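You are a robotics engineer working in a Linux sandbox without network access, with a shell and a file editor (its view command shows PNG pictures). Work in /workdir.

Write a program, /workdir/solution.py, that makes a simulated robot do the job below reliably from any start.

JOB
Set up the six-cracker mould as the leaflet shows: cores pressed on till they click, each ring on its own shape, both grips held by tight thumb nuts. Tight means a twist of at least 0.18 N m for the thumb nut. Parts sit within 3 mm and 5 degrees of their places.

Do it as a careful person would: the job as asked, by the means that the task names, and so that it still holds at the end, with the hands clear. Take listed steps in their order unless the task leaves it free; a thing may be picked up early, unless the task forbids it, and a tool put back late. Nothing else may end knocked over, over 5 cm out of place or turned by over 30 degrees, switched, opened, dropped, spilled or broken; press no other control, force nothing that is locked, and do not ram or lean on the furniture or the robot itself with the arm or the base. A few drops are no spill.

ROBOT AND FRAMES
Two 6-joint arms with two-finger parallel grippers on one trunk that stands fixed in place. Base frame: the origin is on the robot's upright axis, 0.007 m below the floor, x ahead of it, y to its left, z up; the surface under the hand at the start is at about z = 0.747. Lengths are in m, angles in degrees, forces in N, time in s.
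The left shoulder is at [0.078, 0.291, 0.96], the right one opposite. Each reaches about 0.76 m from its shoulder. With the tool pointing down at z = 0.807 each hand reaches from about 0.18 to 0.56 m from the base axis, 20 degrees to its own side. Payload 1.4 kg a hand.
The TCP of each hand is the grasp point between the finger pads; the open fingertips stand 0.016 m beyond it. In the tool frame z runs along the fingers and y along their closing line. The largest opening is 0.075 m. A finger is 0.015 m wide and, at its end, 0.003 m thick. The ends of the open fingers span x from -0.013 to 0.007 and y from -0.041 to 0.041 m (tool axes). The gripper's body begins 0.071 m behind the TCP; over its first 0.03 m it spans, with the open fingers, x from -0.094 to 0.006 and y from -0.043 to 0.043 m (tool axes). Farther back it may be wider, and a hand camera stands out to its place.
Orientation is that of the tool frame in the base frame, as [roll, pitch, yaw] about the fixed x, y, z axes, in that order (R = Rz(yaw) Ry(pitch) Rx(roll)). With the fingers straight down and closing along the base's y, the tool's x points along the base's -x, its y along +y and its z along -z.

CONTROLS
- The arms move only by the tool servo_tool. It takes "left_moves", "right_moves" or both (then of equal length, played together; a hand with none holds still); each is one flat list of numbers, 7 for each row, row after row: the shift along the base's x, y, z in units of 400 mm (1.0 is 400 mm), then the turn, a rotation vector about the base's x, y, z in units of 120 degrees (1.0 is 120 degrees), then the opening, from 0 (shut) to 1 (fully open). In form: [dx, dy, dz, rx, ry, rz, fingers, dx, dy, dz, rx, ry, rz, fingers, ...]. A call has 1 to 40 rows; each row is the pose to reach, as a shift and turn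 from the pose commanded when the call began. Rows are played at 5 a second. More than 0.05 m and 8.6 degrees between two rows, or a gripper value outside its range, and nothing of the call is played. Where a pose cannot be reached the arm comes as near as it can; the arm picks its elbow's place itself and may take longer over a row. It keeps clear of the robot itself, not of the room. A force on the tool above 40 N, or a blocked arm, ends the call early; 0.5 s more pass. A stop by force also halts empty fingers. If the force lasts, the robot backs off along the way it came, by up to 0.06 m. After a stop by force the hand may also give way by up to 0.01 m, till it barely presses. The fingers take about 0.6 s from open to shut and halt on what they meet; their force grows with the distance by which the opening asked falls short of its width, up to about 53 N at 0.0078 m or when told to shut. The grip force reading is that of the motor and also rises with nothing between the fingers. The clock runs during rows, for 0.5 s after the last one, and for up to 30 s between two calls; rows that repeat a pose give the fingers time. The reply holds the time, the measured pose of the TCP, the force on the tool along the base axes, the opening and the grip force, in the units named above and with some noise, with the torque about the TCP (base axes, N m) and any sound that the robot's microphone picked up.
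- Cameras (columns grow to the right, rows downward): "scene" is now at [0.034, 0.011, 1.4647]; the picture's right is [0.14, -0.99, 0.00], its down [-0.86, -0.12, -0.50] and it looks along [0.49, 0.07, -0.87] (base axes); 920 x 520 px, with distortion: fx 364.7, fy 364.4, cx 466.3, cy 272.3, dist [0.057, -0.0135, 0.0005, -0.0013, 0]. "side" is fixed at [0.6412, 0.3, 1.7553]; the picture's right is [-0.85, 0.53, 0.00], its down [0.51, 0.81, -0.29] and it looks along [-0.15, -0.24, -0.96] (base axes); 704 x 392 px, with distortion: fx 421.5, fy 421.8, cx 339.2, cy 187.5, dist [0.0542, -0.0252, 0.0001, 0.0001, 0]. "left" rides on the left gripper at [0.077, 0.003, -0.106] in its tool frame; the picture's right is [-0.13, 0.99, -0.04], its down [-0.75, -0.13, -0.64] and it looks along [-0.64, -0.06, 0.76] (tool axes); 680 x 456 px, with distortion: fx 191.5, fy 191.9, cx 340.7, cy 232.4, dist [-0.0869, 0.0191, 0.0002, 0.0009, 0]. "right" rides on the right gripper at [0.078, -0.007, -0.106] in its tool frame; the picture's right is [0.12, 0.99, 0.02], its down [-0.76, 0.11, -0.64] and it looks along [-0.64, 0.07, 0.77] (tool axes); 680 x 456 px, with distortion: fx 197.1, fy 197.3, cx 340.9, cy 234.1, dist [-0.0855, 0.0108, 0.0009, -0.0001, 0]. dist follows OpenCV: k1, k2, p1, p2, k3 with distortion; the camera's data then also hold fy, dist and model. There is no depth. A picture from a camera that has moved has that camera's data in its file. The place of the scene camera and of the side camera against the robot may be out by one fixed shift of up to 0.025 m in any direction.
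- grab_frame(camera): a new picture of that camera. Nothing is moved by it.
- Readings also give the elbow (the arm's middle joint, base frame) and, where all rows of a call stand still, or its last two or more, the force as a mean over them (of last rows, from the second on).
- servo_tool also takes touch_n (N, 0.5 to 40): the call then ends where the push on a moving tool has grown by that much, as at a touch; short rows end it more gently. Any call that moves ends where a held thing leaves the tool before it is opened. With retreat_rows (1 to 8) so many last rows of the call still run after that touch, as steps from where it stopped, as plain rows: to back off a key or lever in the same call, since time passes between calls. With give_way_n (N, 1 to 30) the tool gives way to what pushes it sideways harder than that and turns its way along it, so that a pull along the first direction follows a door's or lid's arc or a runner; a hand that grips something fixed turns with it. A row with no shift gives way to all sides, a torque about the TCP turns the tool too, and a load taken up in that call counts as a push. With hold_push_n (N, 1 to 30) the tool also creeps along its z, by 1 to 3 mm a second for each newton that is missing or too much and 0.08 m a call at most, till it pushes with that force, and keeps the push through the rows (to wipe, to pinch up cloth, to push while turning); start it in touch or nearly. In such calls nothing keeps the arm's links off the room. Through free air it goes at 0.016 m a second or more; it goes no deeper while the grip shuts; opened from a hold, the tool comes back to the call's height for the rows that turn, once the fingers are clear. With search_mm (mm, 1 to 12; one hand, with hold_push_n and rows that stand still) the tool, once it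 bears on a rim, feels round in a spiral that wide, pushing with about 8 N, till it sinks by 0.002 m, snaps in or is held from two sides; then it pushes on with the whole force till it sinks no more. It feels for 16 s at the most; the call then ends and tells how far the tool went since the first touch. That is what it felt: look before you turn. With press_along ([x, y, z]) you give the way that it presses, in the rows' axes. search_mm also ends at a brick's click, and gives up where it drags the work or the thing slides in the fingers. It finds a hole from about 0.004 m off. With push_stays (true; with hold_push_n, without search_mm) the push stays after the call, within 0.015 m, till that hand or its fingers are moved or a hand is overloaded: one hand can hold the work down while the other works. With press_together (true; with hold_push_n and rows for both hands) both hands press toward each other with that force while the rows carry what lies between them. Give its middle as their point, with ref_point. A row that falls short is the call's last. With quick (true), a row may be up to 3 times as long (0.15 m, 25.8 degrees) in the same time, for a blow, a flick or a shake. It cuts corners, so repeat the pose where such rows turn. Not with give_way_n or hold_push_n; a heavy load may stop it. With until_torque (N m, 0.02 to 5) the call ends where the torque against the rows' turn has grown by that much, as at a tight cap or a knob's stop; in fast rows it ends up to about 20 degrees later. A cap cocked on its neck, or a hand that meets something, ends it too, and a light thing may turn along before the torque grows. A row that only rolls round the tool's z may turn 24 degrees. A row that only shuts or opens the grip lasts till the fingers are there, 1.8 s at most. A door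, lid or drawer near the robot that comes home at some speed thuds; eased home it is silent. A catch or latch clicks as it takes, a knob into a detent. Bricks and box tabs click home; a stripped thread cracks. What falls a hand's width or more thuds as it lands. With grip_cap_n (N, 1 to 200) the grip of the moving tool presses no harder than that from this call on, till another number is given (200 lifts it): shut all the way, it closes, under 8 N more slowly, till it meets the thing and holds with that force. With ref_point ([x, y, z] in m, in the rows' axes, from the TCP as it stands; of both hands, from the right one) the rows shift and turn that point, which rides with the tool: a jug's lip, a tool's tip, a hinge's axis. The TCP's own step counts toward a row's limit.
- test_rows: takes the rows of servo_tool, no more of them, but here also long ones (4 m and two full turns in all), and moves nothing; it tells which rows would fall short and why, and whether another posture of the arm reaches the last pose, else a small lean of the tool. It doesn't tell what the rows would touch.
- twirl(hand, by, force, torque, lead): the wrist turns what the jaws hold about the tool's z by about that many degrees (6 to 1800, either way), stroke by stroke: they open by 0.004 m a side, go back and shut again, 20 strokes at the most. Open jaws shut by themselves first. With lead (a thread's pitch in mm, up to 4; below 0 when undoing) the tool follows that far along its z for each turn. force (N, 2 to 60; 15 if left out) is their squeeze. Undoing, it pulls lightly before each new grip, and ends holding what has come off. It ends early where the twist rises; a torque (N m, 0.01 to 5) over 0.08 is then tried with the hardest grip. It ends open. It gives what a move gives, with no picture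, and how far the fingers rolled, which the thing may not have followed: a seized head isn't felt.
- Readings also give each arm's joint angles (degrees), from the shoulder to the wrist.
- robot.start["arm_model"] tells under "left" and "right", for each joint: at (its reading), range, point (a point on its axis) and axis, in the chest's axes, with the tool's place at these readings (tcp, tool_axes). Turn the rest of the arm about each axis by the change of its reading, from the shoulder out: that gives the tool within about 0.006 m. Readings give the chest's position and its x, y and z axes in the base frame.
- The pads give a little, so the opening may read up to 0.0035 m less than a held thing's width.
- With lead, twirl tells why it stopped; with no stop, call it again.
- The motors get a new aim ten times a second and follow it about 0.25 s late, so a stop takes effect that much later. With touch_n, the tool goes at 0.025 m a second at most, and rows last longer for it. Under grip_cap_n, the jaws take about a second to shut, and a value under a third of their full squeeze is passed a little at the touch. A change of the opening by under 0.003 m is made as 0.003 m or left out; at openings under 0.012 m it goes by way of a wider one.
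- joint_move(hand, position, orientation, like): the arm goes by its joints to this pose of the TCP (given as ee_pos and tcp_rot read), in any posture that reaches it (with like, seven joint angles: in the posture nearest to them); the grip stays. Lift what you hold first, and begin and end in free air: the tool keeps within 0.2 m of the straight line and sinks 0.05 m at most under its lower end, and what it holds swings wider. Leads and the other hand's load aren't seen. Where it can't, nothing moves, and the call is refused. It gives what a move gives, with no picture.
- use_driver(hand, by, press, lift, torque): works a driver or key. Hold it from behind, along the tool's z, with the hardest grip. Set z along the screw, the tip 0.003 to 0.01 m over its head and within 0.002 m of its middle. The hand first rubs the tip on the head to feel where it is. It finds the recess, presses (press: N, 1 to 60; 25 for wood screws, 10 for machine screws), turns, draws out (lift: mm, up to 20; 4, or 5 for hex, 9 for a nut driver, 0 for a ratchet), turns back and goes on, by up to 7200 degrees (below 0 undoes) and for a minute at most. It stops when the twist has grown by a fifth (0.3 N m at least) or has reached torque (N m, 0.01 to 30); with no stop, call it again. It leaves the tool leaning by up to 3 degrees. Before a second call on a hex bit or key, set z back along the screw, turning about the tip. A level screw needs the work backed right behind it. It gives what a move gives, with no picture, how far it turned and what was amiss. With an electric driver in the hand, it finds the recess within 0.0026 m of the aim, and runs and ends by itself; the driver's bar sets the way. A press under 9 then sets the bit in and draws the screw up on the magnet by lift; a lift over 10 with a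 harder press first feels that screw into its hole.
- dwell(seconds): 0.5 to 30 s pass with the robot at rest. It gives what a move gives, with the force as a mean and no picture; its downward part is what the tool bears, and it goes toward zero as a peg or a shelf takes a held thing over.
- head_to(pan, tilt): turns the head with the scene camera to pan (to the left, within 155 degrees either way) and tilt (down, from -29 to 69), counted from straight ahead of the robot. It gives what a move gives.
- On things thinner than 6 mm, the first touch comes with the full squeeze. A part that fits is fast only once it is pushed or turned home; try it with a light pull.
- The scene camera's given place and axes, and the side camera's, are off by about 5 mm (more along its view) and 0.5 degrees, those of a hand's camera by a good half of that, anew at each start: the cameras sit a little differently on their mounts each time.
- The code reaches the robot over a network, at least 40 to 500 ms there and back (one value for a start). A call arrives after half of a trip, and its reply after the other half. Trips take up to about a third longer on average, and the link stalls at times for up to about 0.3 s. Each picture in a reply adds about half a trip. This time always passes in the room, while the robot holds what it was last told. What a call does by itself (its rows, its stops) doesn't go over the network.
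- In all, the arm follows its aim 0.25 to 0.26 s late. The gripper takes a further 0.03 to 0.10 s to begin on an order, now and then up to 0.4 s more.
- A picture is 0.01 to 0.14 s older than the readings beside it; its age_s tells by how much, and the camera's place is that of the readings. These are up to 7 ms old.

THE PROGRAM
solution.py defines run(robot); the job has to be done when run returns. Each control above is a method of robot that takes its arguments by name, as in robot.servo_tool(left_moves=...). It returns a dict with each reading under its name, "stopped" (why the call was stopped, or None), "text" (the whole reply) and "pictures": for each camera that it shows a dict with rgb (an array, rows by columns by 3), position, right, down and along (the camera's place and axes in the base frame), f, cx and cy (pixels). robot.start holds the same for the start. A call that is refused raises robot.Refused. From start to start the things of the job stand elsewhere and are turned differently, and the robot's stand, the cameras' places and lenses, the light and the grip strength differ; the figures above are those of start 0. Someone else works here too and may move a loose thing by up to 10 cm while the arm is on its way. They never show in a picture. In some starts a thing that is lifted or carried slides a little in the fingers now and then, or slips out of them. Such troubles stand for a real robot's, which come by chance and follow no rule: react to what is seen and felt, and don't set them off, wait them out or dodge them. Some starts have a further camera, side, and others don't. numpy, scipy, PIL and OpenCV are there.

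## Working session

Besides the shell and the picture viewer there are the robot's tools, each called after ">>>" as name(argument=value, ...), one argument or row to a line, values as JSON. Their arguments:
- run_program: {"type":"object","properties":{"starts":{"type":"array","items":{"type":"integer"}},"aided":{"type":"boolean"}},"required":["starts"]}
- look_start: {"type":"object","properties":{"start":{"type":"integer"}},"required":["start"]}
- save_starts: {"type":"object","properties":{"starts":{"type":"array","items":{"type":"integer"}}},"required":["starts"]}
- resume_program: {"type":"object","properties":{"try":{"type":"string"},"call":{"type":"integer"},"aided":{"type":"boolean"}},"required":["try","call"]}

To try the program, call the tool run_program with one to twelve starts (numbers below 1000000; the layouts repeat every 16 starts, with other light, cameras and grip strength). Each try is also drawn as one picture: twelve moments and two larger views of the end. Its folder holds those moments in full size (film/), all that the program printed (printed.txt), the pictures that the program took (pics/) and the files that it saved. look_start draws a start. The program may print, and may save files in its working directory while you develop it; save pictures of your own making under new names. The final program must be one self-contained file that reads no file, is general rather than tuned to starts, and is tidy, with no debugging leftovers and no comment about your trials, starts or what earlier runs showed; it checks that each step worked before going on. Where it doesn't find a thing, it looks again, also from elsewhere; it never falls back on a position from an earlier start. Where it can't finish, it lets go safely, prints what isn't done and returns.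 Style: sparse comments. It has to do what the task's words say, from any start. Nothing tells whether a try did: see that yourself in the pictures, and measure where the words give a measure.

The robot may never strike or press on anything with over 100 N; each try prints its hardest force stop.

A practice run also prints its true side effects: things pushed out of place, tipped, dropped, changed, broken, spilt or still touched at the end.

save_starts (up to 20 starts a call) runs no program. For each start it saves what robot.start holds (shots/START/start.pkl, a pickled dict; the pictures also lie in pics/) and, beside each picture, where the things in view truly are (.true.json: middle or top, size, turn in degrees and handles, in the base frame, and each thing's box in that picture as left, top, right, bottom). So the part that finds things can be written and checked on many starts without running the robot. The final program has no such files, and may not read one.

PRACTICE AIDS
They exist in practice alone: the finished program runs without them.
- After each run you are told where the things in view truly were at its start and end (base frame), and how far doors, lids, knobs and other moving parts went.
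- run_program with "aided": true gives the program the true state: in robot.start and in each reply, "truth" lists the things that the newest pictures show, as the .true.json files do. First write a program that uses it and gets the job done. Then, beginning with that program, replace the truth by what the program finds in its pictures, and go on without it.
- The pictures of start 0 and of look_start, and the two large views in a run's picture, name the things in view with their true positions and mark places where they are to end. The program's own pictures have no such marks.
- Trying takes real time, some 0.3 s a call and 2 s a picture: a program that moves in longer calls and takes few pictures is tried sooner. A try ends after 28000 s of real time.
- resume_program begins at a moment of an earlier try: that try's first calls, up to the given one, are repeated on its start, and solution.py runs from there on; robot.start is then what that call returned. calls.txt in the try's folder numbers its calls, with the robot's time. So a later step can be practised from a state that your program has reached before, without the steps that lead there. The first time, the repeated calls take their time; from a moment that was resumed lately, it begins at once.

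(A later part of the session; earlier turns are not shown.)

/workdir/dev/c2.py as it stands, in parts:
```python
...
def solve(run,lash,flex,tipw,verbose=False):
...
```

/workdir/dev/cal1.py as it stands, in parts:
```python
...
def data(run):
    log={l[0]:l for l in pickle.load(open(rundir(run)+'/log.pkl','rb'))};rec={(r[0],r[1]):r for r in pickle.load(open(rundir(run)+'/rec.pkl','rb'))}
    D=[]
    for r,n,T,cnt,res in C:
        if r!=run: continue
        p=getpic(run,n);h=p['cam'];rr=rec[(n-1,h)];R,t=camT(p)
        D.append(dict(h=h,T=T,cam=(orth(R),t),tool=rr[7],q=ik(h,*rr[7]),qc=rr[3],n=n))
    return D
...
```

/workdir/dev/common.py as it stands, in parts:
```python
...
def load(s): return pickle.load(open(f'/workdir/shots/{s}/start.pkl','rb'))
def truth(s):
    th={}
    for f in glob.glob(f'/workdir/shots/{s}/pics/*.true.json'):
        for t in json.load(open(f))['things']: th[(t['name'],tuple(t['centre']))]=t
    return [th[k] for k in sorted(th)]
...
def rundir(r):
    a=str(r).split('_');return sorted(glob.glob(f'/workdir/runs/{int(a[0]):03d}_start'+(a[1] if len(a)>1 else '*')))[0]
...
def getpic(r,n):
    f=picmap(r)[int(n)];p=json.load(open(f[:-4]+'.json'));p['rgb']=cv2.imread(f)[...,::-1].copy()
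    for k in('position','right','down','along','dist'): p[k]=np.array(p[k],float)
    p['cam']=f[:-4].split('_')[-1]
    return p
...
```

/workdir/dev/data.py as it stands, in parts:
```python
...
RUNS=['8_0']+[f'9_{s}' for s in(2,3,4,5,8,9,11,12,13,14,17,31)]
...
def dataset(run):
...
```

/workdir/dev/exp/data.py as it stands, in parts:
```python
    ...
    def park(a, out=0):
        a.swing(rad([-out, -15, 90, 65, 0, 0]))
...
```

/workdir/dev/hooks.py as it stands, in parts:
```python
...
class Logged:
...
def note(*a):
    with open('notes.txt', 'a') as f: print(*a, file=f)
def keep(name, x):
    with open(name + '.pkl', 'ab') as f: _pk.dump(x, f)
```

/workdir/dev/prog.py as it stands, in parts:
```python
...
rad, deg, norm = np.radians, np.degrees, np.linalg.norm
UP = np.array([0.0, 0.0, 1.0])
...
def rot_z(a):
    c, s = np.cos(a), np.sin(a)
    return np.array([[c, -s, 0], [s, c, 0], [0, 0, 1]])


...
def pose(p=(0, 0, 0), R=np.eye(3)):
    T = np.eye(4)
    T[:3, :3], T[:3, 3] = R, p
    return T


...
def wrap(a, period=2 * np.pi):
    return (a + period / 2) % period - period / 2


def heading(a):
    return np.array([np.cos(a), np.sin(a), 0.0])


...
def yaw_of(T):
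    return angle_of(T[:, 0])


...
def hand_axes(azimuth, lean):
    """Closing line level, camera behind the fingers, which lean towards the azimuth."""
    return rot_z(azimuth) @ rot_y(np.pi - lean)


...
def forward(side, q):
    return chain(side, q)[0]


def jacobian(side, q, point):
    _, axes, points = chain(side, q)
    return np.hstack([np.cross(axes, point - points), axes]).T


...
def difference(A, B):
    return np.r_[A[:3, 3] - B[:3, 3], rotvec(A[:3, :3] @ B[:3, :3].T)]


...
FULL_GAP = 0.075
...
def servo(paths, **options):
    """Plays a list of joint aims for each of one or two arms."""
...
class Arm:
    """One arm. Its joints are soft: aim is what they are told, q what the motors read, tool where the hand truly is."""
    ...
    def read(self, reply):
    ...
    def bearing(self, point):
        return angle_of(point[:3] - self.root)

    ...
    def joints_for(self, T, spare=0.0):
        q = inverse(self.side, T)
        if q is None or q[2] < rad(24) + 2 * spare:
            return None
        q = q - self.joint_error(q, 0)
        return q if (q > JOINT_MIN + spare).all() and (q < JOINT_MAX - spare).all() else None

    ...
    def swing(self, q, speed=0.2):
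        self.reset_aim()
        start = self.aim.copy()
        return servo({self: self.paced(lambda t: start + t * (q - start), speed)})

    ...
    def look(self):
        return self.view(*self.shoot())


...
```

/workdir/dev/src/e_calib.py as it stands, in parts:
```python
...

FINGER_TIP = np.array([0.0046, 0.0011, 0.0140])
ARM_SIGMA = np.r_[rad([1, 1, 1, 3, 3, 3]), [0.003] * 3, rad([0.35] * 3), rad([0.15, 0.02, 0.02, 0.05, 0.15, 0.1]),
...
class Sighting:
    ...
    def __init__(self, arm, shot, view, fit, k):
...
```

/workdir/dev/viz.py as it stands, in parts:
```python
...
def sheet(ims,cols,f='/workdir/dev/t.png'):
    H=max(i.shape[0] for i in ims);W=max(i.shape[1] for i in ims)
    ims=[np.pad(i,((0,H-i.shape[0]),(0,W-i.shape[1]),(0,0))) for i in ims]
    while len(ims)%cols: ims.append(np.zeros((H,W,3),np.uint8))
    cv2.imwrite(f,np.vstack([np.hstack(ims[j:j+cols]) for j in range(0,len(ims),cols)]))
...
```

```bash
cd /workdir && cat dev/exp/data.py dev/hooks.py dev/build.py dev/common.py dev/viz.py dev/data.py dev/c6.py dev/tile.py; ls start0/pics shots/0 shots/0/pics
```

```text
VIEWS = [(0.50, 0, 0.15, 0, 35, 0), (0.58, 0, 0.12, 0, 45, 0), (0.50, 18, 0.11, -50, 30, 20), (0.44, 12, 0.10, -30, 15, 0),
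         (0.38, 25, 0.10, -45, 5, 0), (0.36, 0, 0.17, 0, 35, 0), (0.42, -12, 0.10, 30, 15, 0), (0.50, -14, 0.11, 45, 30, -20),
         (0.53, 0, 0.09, 0, 20, 25), (0.44, 0, 0.08, 0, 0, 0), (0.38, -10, 0.08, 75, -5, 0), (0.52, 5, 0.08, -10, 15, -25)]
def run(robot):
    robot = Logged(robot)
    arms = [Arm(robot, n) for n in ('left', 'right')]
    def park(a, out=0):
        a.swing(rad([-out, -15, 90, 65, 0, 0]))
    for a in arms:
        a.opening = FULL_GAP; park(a)
    pal = Palette()
    def scene():
        p = robot.grab_frame(camera='scene')['pictures']['scene']; return View(p, camera_pose(p), pal)
    v = scene(); f = find_plate(v, 0.775, 1, 0.15)
    c = v.on_level(v.project(f.T[:3, 3]), 0.775)[0]
    for a in arms: park(a, np.clip(30 - a.side * deg(a.bearing(c)), 0, 50))
    robot.head_to(pan=float(deg(angle_of(c))), tilt=55.0)
    v = scene(); keep('meta', ('scene', robot.n, robot.truth)); truth = robot.truth
    for a in arms:
        if a.distance(c) > 0.8: continue
        for r, db, h, da, lean, roll in VIEWS:
            b = a.bearing(c) - a.side * rad(db); r = min(r, a.distance(c) - 0.02)
            T = pose((a.root + r * heading(b)) * [1, 1, 0] + (0.775 + h) * UP, hand_axes(b - a.side * rad(da), rad(lean)) @ rot_z(a.side * rad(roll)))
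            q = a.joints_for(T)
            if q is None: print('skip', r, db); continue
            rep = a.swing(q); a.look(); keep('meta', ('cal', robot.n, a.name, a.q, a.aim, a.gap, a.mount, None, rep['stopped']))
        for t in sorted(truth, key=lambda t: t['centre'][1]):
            p = np.array(t['centre'])
            if min(arms, key=lambda o: o.distance(p) + (a.distance(c) > .8 if o is a else o.distance(c) > .8)) is not a: continue
            b = a.bearing(p)
            for lean, back in [(l, 0) for l in range(10, 41, 5)] + [(40, x) for x in np.arange(0.02, 0.2, 0.02)]:
                q = a.joints_for(pose(p + 0.08 * UP - back * heading(b), hand_axes(b, rad(lean))), rad(2))
                if q is not None: break
            rep = a.swing(q); a.look(); keep('meta', ('thing', robot.n, a.name, a.q, a.aim, a.gap, t, robot.truth))
        park(a, np.clip(30 - a.side * deg(a.bearing(c)), 0, 50))
# ======== dev only
import pickle as _pk, time as _time, traceback as _tb
np.set_printoptions(precision=4, suppress=True, linewidth=170)
class Logged:
    def __init__(s, r):
        s._r = r; s.start = r.start; s.Refused = r.Refused; s.n = 0; s.truth = r.start.get('truth'); s.last = r.start
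        s._f = open('log.pkl', 'wb'); _pk.dump((0, 'start', {}, {a: b for a, b in r.start.items() if a != 'pictures'}), s._f)
    def __getattr__(s, name):
        def call(**k):
            s.n += 1
            try: r = getattr(s._r, name)(**k)
            except s.Refused as e:
                _pk.dump((s.n, name, k, {'refused': str(e)}), s._f); s._f.flush(); raise
            if r.get('truth'): s.truth = r['truth']
            if 'left_ee_pos' in r: s.last = r
            _pk.dump((s.n, name, k, {a: b for a, b in r.items() if a != 'pictures'}), s._f); s._f.flush()
            return r
        return call
def note(*a):
    with open('notes.txt', 'a') as f: print(*a, file=f)
def keep(name, x):
    with open(name + '.pkl', 'ab') as f: _pk.dump(x, f)
import glob,sys,os
src=''.join(open(f).read() for f in sorted(glob.glob('/workdir/dev/src/*.py')))
open('/workdir/dev/prog.py','w').write(src)
if len(sys.argv)>1:
    if sys.argv[1]=='final': open('/workdir/solution.py','w').write(src)
    else: open('/workdir/solution.py','w').write(src+'\n\n'+open('/workdir/dev/hooks.py').read()+'\n\n'+open(f'/workdir/dev/exp/{sys.argv[1]}.py').read())
import pickle,json,glob,numpy as np,cv2
np.set_printoptions(precision=4,suppress=True,linewidth=160)
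def load(s): return pickle.load(open(f'/workdir/shots/{s}/start.pkl','rb'))
def truth(s):
    th={}
    for f in glob.glob(f'/workdir/shots/{s}/pics/*.true.json'):
        for t in json.load(open(f))['things']: th[(t['name'],tuple(t['centre']))]=t
    return [th[k] for k in sorted(th)]
def proj(p,X):
    R=np.array([p['right'],p['down'],p['along']]);c=(X-np.array(p['position']))@R.T
    x=c[...,0]/c[...,2];y=c[...,1]/c[...,2];k1,k2,p1,p2,k3=p['dist'];r=x*x+y*y;g=1+k1*r+k2*r*r+k3*r**3
    return np.stack([p['f']*(x*g+2*p1*x*y+p2*(r+2*x*x))+p['cx'],p['fy']*(y*g+p1*(r+2*y*y)+2*p2*x*y)+p['cy']],-1)
def ortho(p,z,x0,x1,y0,y1,res):
    xs=np.arange(x1,x0,-res);ys=np.arange(y1,y0,-res)
    X,Y=np.meshgrid(xs,ys,indexing='ij')
    uv=proj(p,np.stack([X,Y,np.full_like(X,z)],-1)).astype(np.float32)
    return cv2.remap(p['rgb'],uv[...,0],uv[...,1],cv2.INTER_CUBIC)
import os
def rundir(r):
    a=str(r).split('_');return sorted(glob.glob(f'/workdir/runs/{int(a[0]):03d}_start'+(a[1] if len(a)>1 else '*')))[0]
def picmap(r):
    run=rundir(r);fs=[f for f in sorted(glob.glob(run+'/pics/*.png'),key=lambda f:int(os.path.basename(f).split('_')[0])) if not os.path.basename(f).startswith('000')]
    ns=[int(l.split()[0]) for l in open(run+'/calls.txt') if 'grab_frame' in l]
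    return dict(zip(ns[len(ns)-len(fs):],fs))
def getpic(r,n):
    f=picmap(r)[int(n)];p=json.load(open(f[:-4]+'.json'));p['rgb']=cv2.imread(f)[...,::-1].copy()
    for k in('position','right','down','along','dist'): p[k]=np.array(p[k],float)
    p['cam']=f[:-4].split('_')[-1]
    return p
def pickles(f):
    out=[]
    with open(f,'rb') as h:
        while True:
            try: out.append(pickle.load(h))
            except EOFError: return out
from common import *
import prog as P
def campose(p):
    u,_,v=np.linalg.svd(np.array([p['right'],p['down'],p['along']]).T);return P.pose(p['position'],u@v)
def draw(view,items,box=None,k=2,label=''):
    im=view.rgb[...,::-1].astype(np.uint8).copy()
    b=cv2.Canny((view.blind*255).astype(np.uint8),50,100)>0;im[b]=(255,128,0)
    if box is None: box=(0,0,im.shape[1],im.shape[0])
    x0,y0,x1,y1=map(int,box);im=np.pad(im,((600,600),(600,600),(0,0)))[y0+600:y1+600,x0+600:x1+600]
    im=cv2.resize(im,None,fx=k,fy=k,interpolation=cv2.INTER_CUBIC)
    for shape,T,*c in items:
        X,o,_=P.outline(view,shape,T,gap=1.5)
        for u in (view.project(P.apply(T,X))-[x0,y0]+.5)*k-.5:
            if abs(u).max()<5000: cv2.circle(im,tuple((u*16).astype(int)),10,c[0] if c else (255,255,0),-1,cv2.LINE_AA,4)
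    cv2.putText(im,str(label),(4,16),0,0.5,(0,255,0),2)
    return im
def around(view,p,w,h=None):
    c=np.clip(view.project(np.array(p,float)),-200,1000);h=h or w;return(int(c[0])-w,int(c[1])-h,int(c[0])+w,int(c[1])+h)
def sheet(ims,cols,f='/workdir/dev/t.png'):
    H=max(i.shape[0] for i in ims);W=max(i.shape[1] for i in ims)
    ims=[np.pad(i,((0,H-i.shape[0]),(0,W-i.shape[1]),(0,0))) for i in ims]
    while len(ims)%cols: ims.append(np.zeros((H,W,3),np.uint8))
    cv2.imwrite(f,np.vstack([np.hstack(ims[j:j+cols]) for j in range(0,len(ims),cols)]))
CC={'white':(255,255,255),'board':(90,130,160),'table':(160,90,40),'green':(0,200,0),'pink':(200,80,255),'yellow':(0,255,255),'brown':(0,0,170)}
def classes(view):
    return np.clip(sum(view.likeness(c)[...,None]*np.array(v) for c,v in CC.items()),0,255).astype(np.uint8)
from viz import *
RUNS=['8_0']+[f'9_{s}' for s in(2,3,4,5,8,9,11,12,13,14,17,31)]
class Fake:
    def __init__(s,run): s.start=pickles(rundir(run)+'/log.pkl')[0][3]
def dataset(run):
    M=pickles(rundir(run)+'/meta.pkl');r=Fake(run);arms={n:P.Arm(r,n) for n in('left','right')}
    D={'arms':arms,'scene':getpic(run,M[0][1]),'truth':M[0][2],'cal':[],'thing':[]}
    for m in M[1:]:
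        a=arms[m[2]];shot=(getpic(run,m[1]),m[3],np.clip((m[4]-m[3])/np.radians(.1),-1,1),m[5])
        if m[0]=='cal':
            a.mount=m[6];D['cal'].append((a,shot,m[4]))
        else: D['thing'].append((a,shot,m[6],m[7]))
    D['k']=np.mean([t['size'][0] for t in D['truth'] if 'grip' in t['name']])/.13
    return D
from data import *
import time
np.set_printoptions(precision=2)
def calib(D,usetips=True):
    S=[];tips={}
    for a in D['arms'].values():
        sh=[s for b,s,_ in D['cal'] if b is a];vs=[a.view(*s) for s in sh]
        if not sh: continue
        u=P.find_finger_tips(vs,sh[0][3]);tips[a]=(vs[0],sh[0][3],u)
        for s,v in zip(sh,vs):
            f=P.find_plate(v,0.775,1,1)
            if f: S.append(P.Sighting(a,s,v,P.Fit([v],P.pad_tops(1),f.T,[1]*6,reaches=(2,2)),1));T=f.T
    plate,k=P.calibrate(S,tips if usetips else {},T)
    return plate,k,S,tips
if __name__=='__main__':
  for use in(False,True):
    O=[];out={}
    for run in RUNS:
        D=dataset(run);t=time.time();plate,k,S,tips=calib(D,use)
        zb=max(set(t['foot_top_z'][0] for t in D['truth']),key=[t['foot_top_z'][0] for t in D['truth']].count)
        m=np.array([s.miss(plate,k) for s in S])
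        if use: print(run,len(S),'k %.4f true %.4f'%(k,D['k']),'h/k %.1f'%((plate[2,3]-zb)/D['k']*1e3),'chi',m.std().round(2),abs(m).max().round(1),round(time.time()-t,1))
        out[run]=(plate,k,{n:a.errors for n,a in D['arms'].items()})
        for a,(v,gap,u) in tips.items():
            v.T=a.camera_mount;d=np.c_[cv2.undistortPoints(((u-v.middle)/v.focal)[:,None],np.eye(3),v.dist)[:,0],[1,1]]@v.T[:3,:3].T
            A=np.zeros((6,4));A[:3,0]=d[0];A[3:,1]=d[1];A[[0,3],2]=-1;A[[2,5],3]=-1;h=gap/2+P.FINGER_TIP[1]
            s=np.linalg.lstsq(A,np.r_[[0,-h,0]-v.eye,[0,h,0]-v.eye],rcond=None)[0];mid=v.eye+(d[0]*s[0]+d[1]*s[1])/2
            y=a.errors.reshape(4,6);O.append(np.r_[np.degrees(y[0]),y[1,:3]*1e3,np.degrees(y[1,3:]),np.degrees(y[2]),np.degrees(y[3]),mid*1e3])
    O=np.array(O)
    for nm,a,b in(('off',0,6),('mount',6,12),('lash',12,18),('flex',18,24),('tip',24,27)): print(nm,O[:,a:b].mean(0),O[:,a:b].std(0))
  pickle.dump(out,open('dev/c6.pkl','wb'))
import sys; sys.path.insert(0,"/workdir/dev")
from common import *
# tile.py run cols [x0 y0 x1 y1 k] -- ids
a=sys.argv[1:];i=a.index('--');run=rundir(a[0]);cols=int(a[1]);o=a[2:i];ims=[]
for n in a[i+1:]:
    f=picmap(a[0])[int(n)] if n.isdigit() else sorted(glob.glob(f'{run}/{n}*'))[0]
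    im=cv2.imread(f)
    if o: im=cv2.resize(im[int(o[1]):int(o[3]),int(o[0]):int(o[2])],None,fx=float(o[4]),fy=float(o[4]),interpolation=cv2.INTER_CUBIC)
    cv2.putText(im,n,(4,18),0,0.6,(0,255,0),2);ims.append(im)
H=max(i.shape[0] for i in ims);W=max(i.shape[1] for i in ims)
ims=[np.pad(i,((0,H-i.shape[0]),(0,W-i.shape[1]),(0,0))) for i in ims]
while len(ims)%cols: ims.append(np.zeros((H,W,3),np.uint8))
cv2.imwrite('/workdir/dev/t.png',np.vstack([np.hstack(ims[j:j+cols]) for j in range(0,len(ims),cols)]))
shots/0:
pics
start.pkl

shots/0/pics:
000_left.json
000_left.png
000_left.true.json
000_right.json
000_right.png
000_right.true.json
000_scene.json
000_scene.png
000_scene.true.json
000_side.json
000_side.png
000_side.true.json

start0/pics:
000_left.json
000_left.png
000_right.json
000_right.png
000_scene.json
000_scene.png
000_side.json
000_side.png
```

View /workdir/start0/pics/000_scene.png

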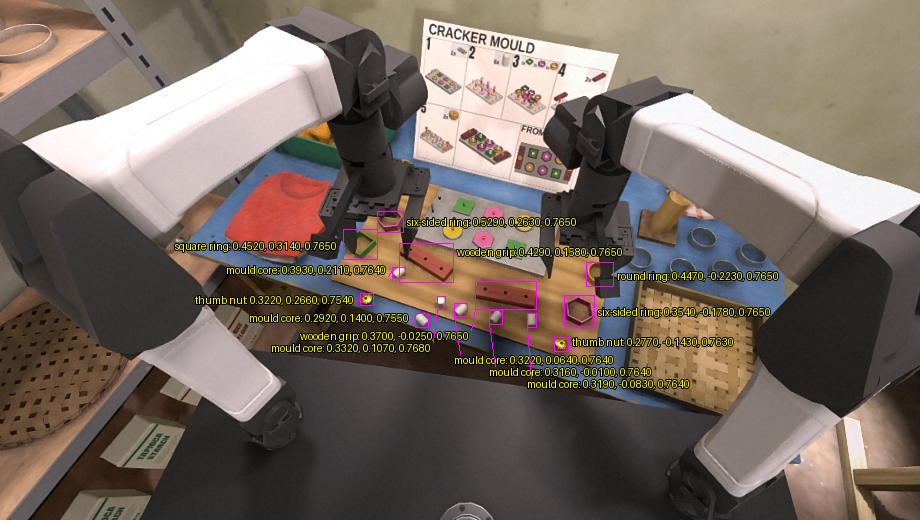

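```bash
cd /workdir && cat > dev/s0.py <<'E'
from data import *
ims=[]
for run in RUNS[:12]:
    D=dataset(run);im=D['scene']['rgb'][...,::-1].copy();cv2.putText(im,run,(5,25),0,.8,(0,255,0),2);ims.append(im[40:400,130:800])
sheet(ims,3)
E
python3 dev/s0.py
```

```text
(no output)
```

View /workdir/dev/t.png

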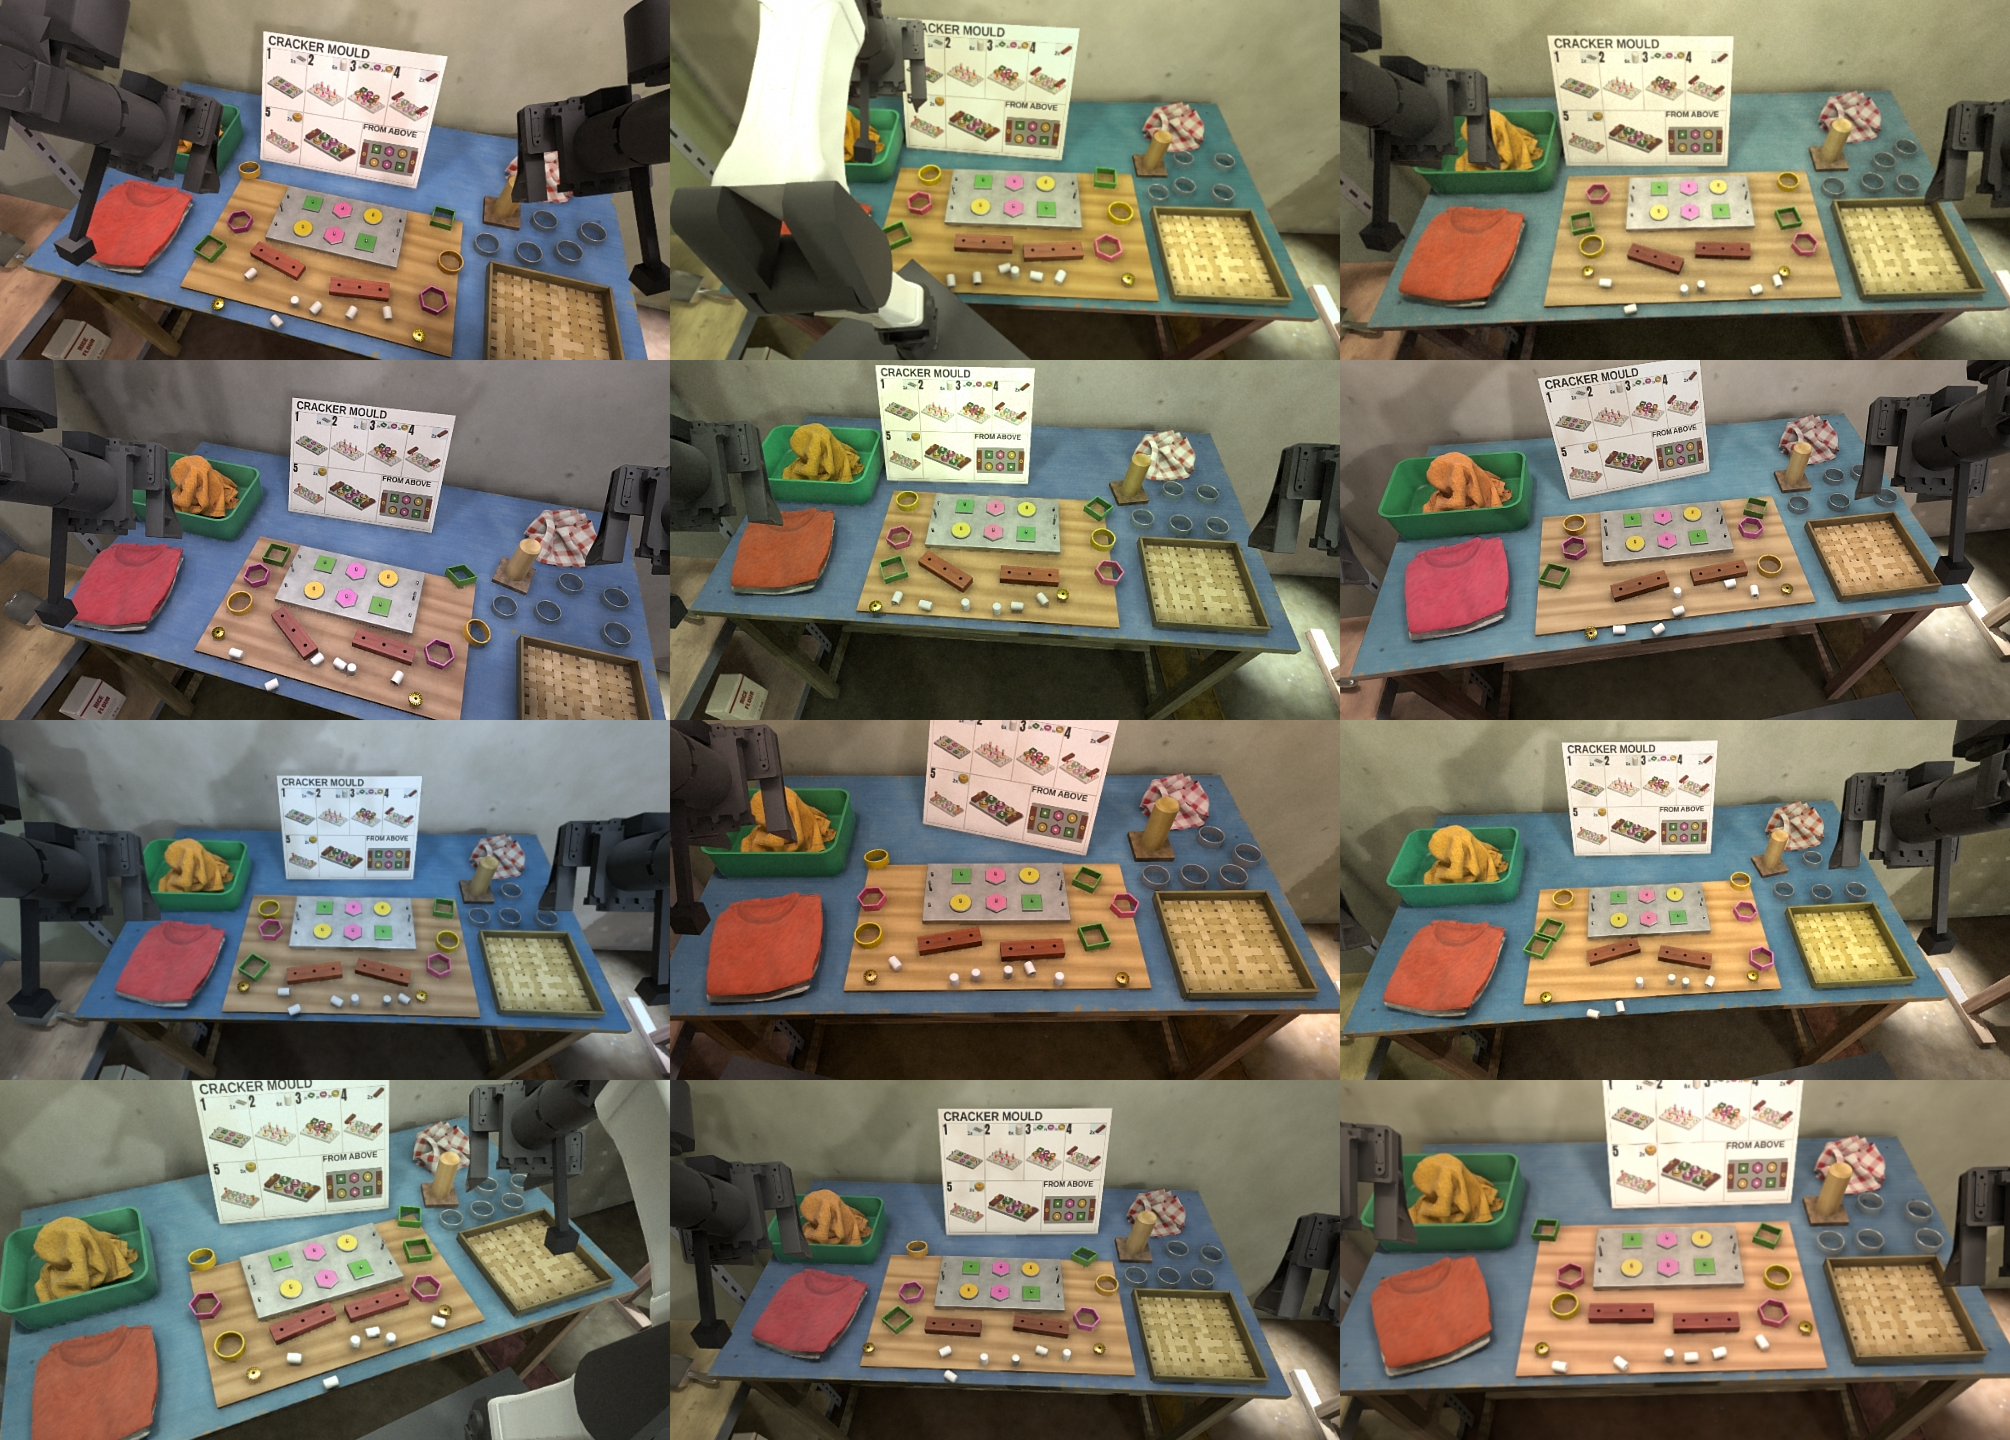

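```bash
cd /workdir && cat > dev/exp/settle.py <<'E'
def run(robot):
    robot = Logged(robot)
    arms = [Arm(robot, n) for n in ('left', 'right')]
    for a in arms:
        a.opening = FULL_GAP; a.swing(rad([-30, -15, 90, 65, 0, 0]))
    a = arms[1]
    def run_up(q, point):
        J = jacobian(a.side, q, point)
        d = rad([0.8, 2.2, 1.8, 0, 0, 1.5])
        d[3:5] = np.linalg.solve(J[:2, 3:5], -J[:2] @ d)
        return d
    for n in (3, 6):
      lag = np.zeros(6)
      for r, b, lean, da in [(0.45, 30, 5, 0), (0.5, 20, 15, 0), (0.55, 25, 25, -20), (0.6, 25, 35, 0), (0.36, 35, 0, 40), (0.3, 10, -10, -30), (0.66, 20, 45, 10)]:
        T = pose(a.root * [1, 1, 0] + r * heading(rad(b)) + 0.84 * UP, hand_axes(rad(b + da), rad(lean)))
        q = a.joints_for(T); d = run_up(q, T[:3, 3])
        note('pose', n, r, lean, 'd', deg(d).round(1), 'rise', (forward(1, q - d)[:3, 3] - T[:3, 3]).round(4))
        for it in range(3):
            if it == 0: a.swing(q - 1.3 * d + lag)
            up = [q + lag - 1.3 * d] * 2 if it else []
            down = [q + lag - 1.3 * d * (1 - (i + 1) / n) for i in range(n)]
            servo({a: up + down})
            e = q - a.q; lag += e
            note('  ', it, (difference(forward(1, a.q), T)[:3] * 1e3).round(1), deg(e).round(2), deg(lag).round(2))
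        servo({a: [a.aim] * 3}); note('   rest', (difference(forward(1, a.q), T)[:3] * 1e3).round(1))
E
python3 dev/build.py settle
```

```text
(no output)
```

>>> run_program(
  starts=[0,5],
)

```text
start 0: the program ran to its end; ended at 139 s after 74 calls; force stops 0; side effects: none; picture: runs/010_start0/film.png
truly, at the start (base frame, m): round ring middle [0.702, 0.274, 0.761], turned -53.0 degrees; six-sided ring middle [0.529, 0.263, 0.765], turned -44.0 degrees; square ring middle [0.452, 0.314, 0.765], turned -28.0 degrees; round ring middle [0.447, -0.223, 0.765], turned -37.0 degrees; six-sided ring middle [0.354, -0.178, 0.765], turned 37.0 degrees; square ring middle [0.57, -0.22, 0.765], turned -106.0 degrees; wooden grip middle [0.429, 0.158, 0.765], turned 63.0 degrees; wooden grip middle [0.37, -0.025, 0.765], turned 86.0 degrees; mould core middle [0.393, 0.211, 0.764], turned 46.0 degrees; mould core middle [0.292, 0.14, 0.755], turned -129.0 degrees; mould core middle [0.332, 0.107, 0.768], turned 144.0 degrees; mould core middle [0.322, 0.064, 0.764], turned 60.0 degrees; mould core middle [0.316, -0.01, 0.764], turned 74.0 degrees; mould core middle [0.319, -0.083, 0.764], turned -97.0 degrees; thumb nut middle [0.322, 0.266, 0.754], turned -180.0 degrees; thumb nut middle [0.277, -0.143, 0.763], turned 152.0 degrees
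truly, at the end (base frame, m): round ring middle [0.702, 0.274, 0.761], turned -53.0 degrees; six-sided ring middle [0.529, 0.263, 0.765], turned -44.0 degrees; square ring middle [0.452, 0.314, 0.765], turned -28.0 degrees; round ring middle [0.447, -0.223, 0.765], turned -37.0 degrees; six-sided ring middle [0.354, -0.178, 0.765], turned 37.0 degrees; square ring middle [0.57, -0.22, 0.765], turned -106.0 degrees; wooden grip middle [0.429, 0.158, 0.765], turned 63.0 degrees; wooden grip middle [0.37, -0.025, 0.765], turned 86.0 degrees; mould core middle [0.394, 0.212, 0.764], turned 53.0 degrees; mould core middle [0.292, 0.14, 0.755], turned -129.0 degrees; mould core middle [0.332, 0.107, 0.768], turned 144.0 degrees; mould core middle [0.323, 0.065, 0.764], turned 51.0 degrees; mould core middle [0.317, -0.008, 0.764], turned 61.0 degrees; mould core middle [0.325, -0.04, 0.764], turned -18.0 degrees; thumb nut middle [0.322, 0.266, 0.754], turned -180.0 degrees; thumb nut middle [0.277, -0.143, 0.763], turned 152.0 degrees

start 5: the program ran to its end; ended at 159 s after 74 calls; force stops 0; side effects: none; picture: runs/010_start5/film.png
truly, at the start (base frame, m): round ring middle [0.749, 0.284, 0.761], turned 88.0 degrees; six-sided ring middle [0.627, 0.28, 0.761], turned 144.0 degrees; square ring middle [0.534, 0.273, 0.761], turned 117.0 degrees; round ring middle [0.654, -0.209, 0.761], turned 178.0 degrees; six-sided ring middle [0.559, -0.214, 0.761], turned 175.0 degrees; square ring middle [0.758, -0.208, 0.761], turned 137.0 degrees; wooden grip middle [0.537, 0.156, 0.761], turned -121.0 degrees; wooden grip middle [0.537, -0.034, 0.761], turned 89.0 degrees; mould core middle [0.461, 0.25, 0.76], turned 13.0 degrees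; mould core middle [0.447, 0.185, 0.76], turned -25.0 degrees; mould core middle [0.452, 0.1, 0.764], turned 116.0 degrees; mould core middle [0.447, 0.033, 0.764], turned -163.0 degrees; mould core middle [0.458, -0.01, 0.76], turned -20.0 degrees; mould core middle [0.478, -0.064, 0.76], turned -78.0 degrees; thumb nut middle [0.435, 0.29, 0.759], turned 170.0 degrees; thumb nut middle [0.493, -0.108, 0.759], turned -33.0 degrees
truly, at the end (base frame, m): round ring middle [0.749, 0.284, 0.761], turned 88.0 degrees; six-sided ring middle [0.627, 0.28, 0.761], turned 144.0 degrees; square ring middle [0.534, 0.273, 0.761], turned 117.0 degrees; round ring middle [0.654, -0.209, 0.761], turned 178.0 degrees; six-sided ring middle [0.559, -0.214, 0.761], turned 175.0 degrees; square ring middle [0.758, -0.208, 0.761], turned 137.0 degrees; wooden grip middle [0.537, 0.156, 0.761], turned -121.0 degrees; wooden grip middle [0.537, -0.034, 0.761], turned 89.0 degrees; mould core middle [0.461, 0.25, 0.76], turned 13.0 degrees; mould core middle [0.447, 0.185, 0.76], turned -25.0 degrees; mould core middle [0.452, 0.1, 0.764], turned 116.0 degrees; mould core middle [0.447, 0.033, 0.764], turned -163.0 degrees; mould core middle [0.458, -0.01, 0.76], turned -20.0 degrees; mould core middle [0.478, -0.064, 0.76], turned -78.0 degrees; thumb nut middle [0.435, 0.29, 0.759], turned 170.0 degrees; thumb nut middle [0.493, -0.108, 0.759], turned -33.0 degrees
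```

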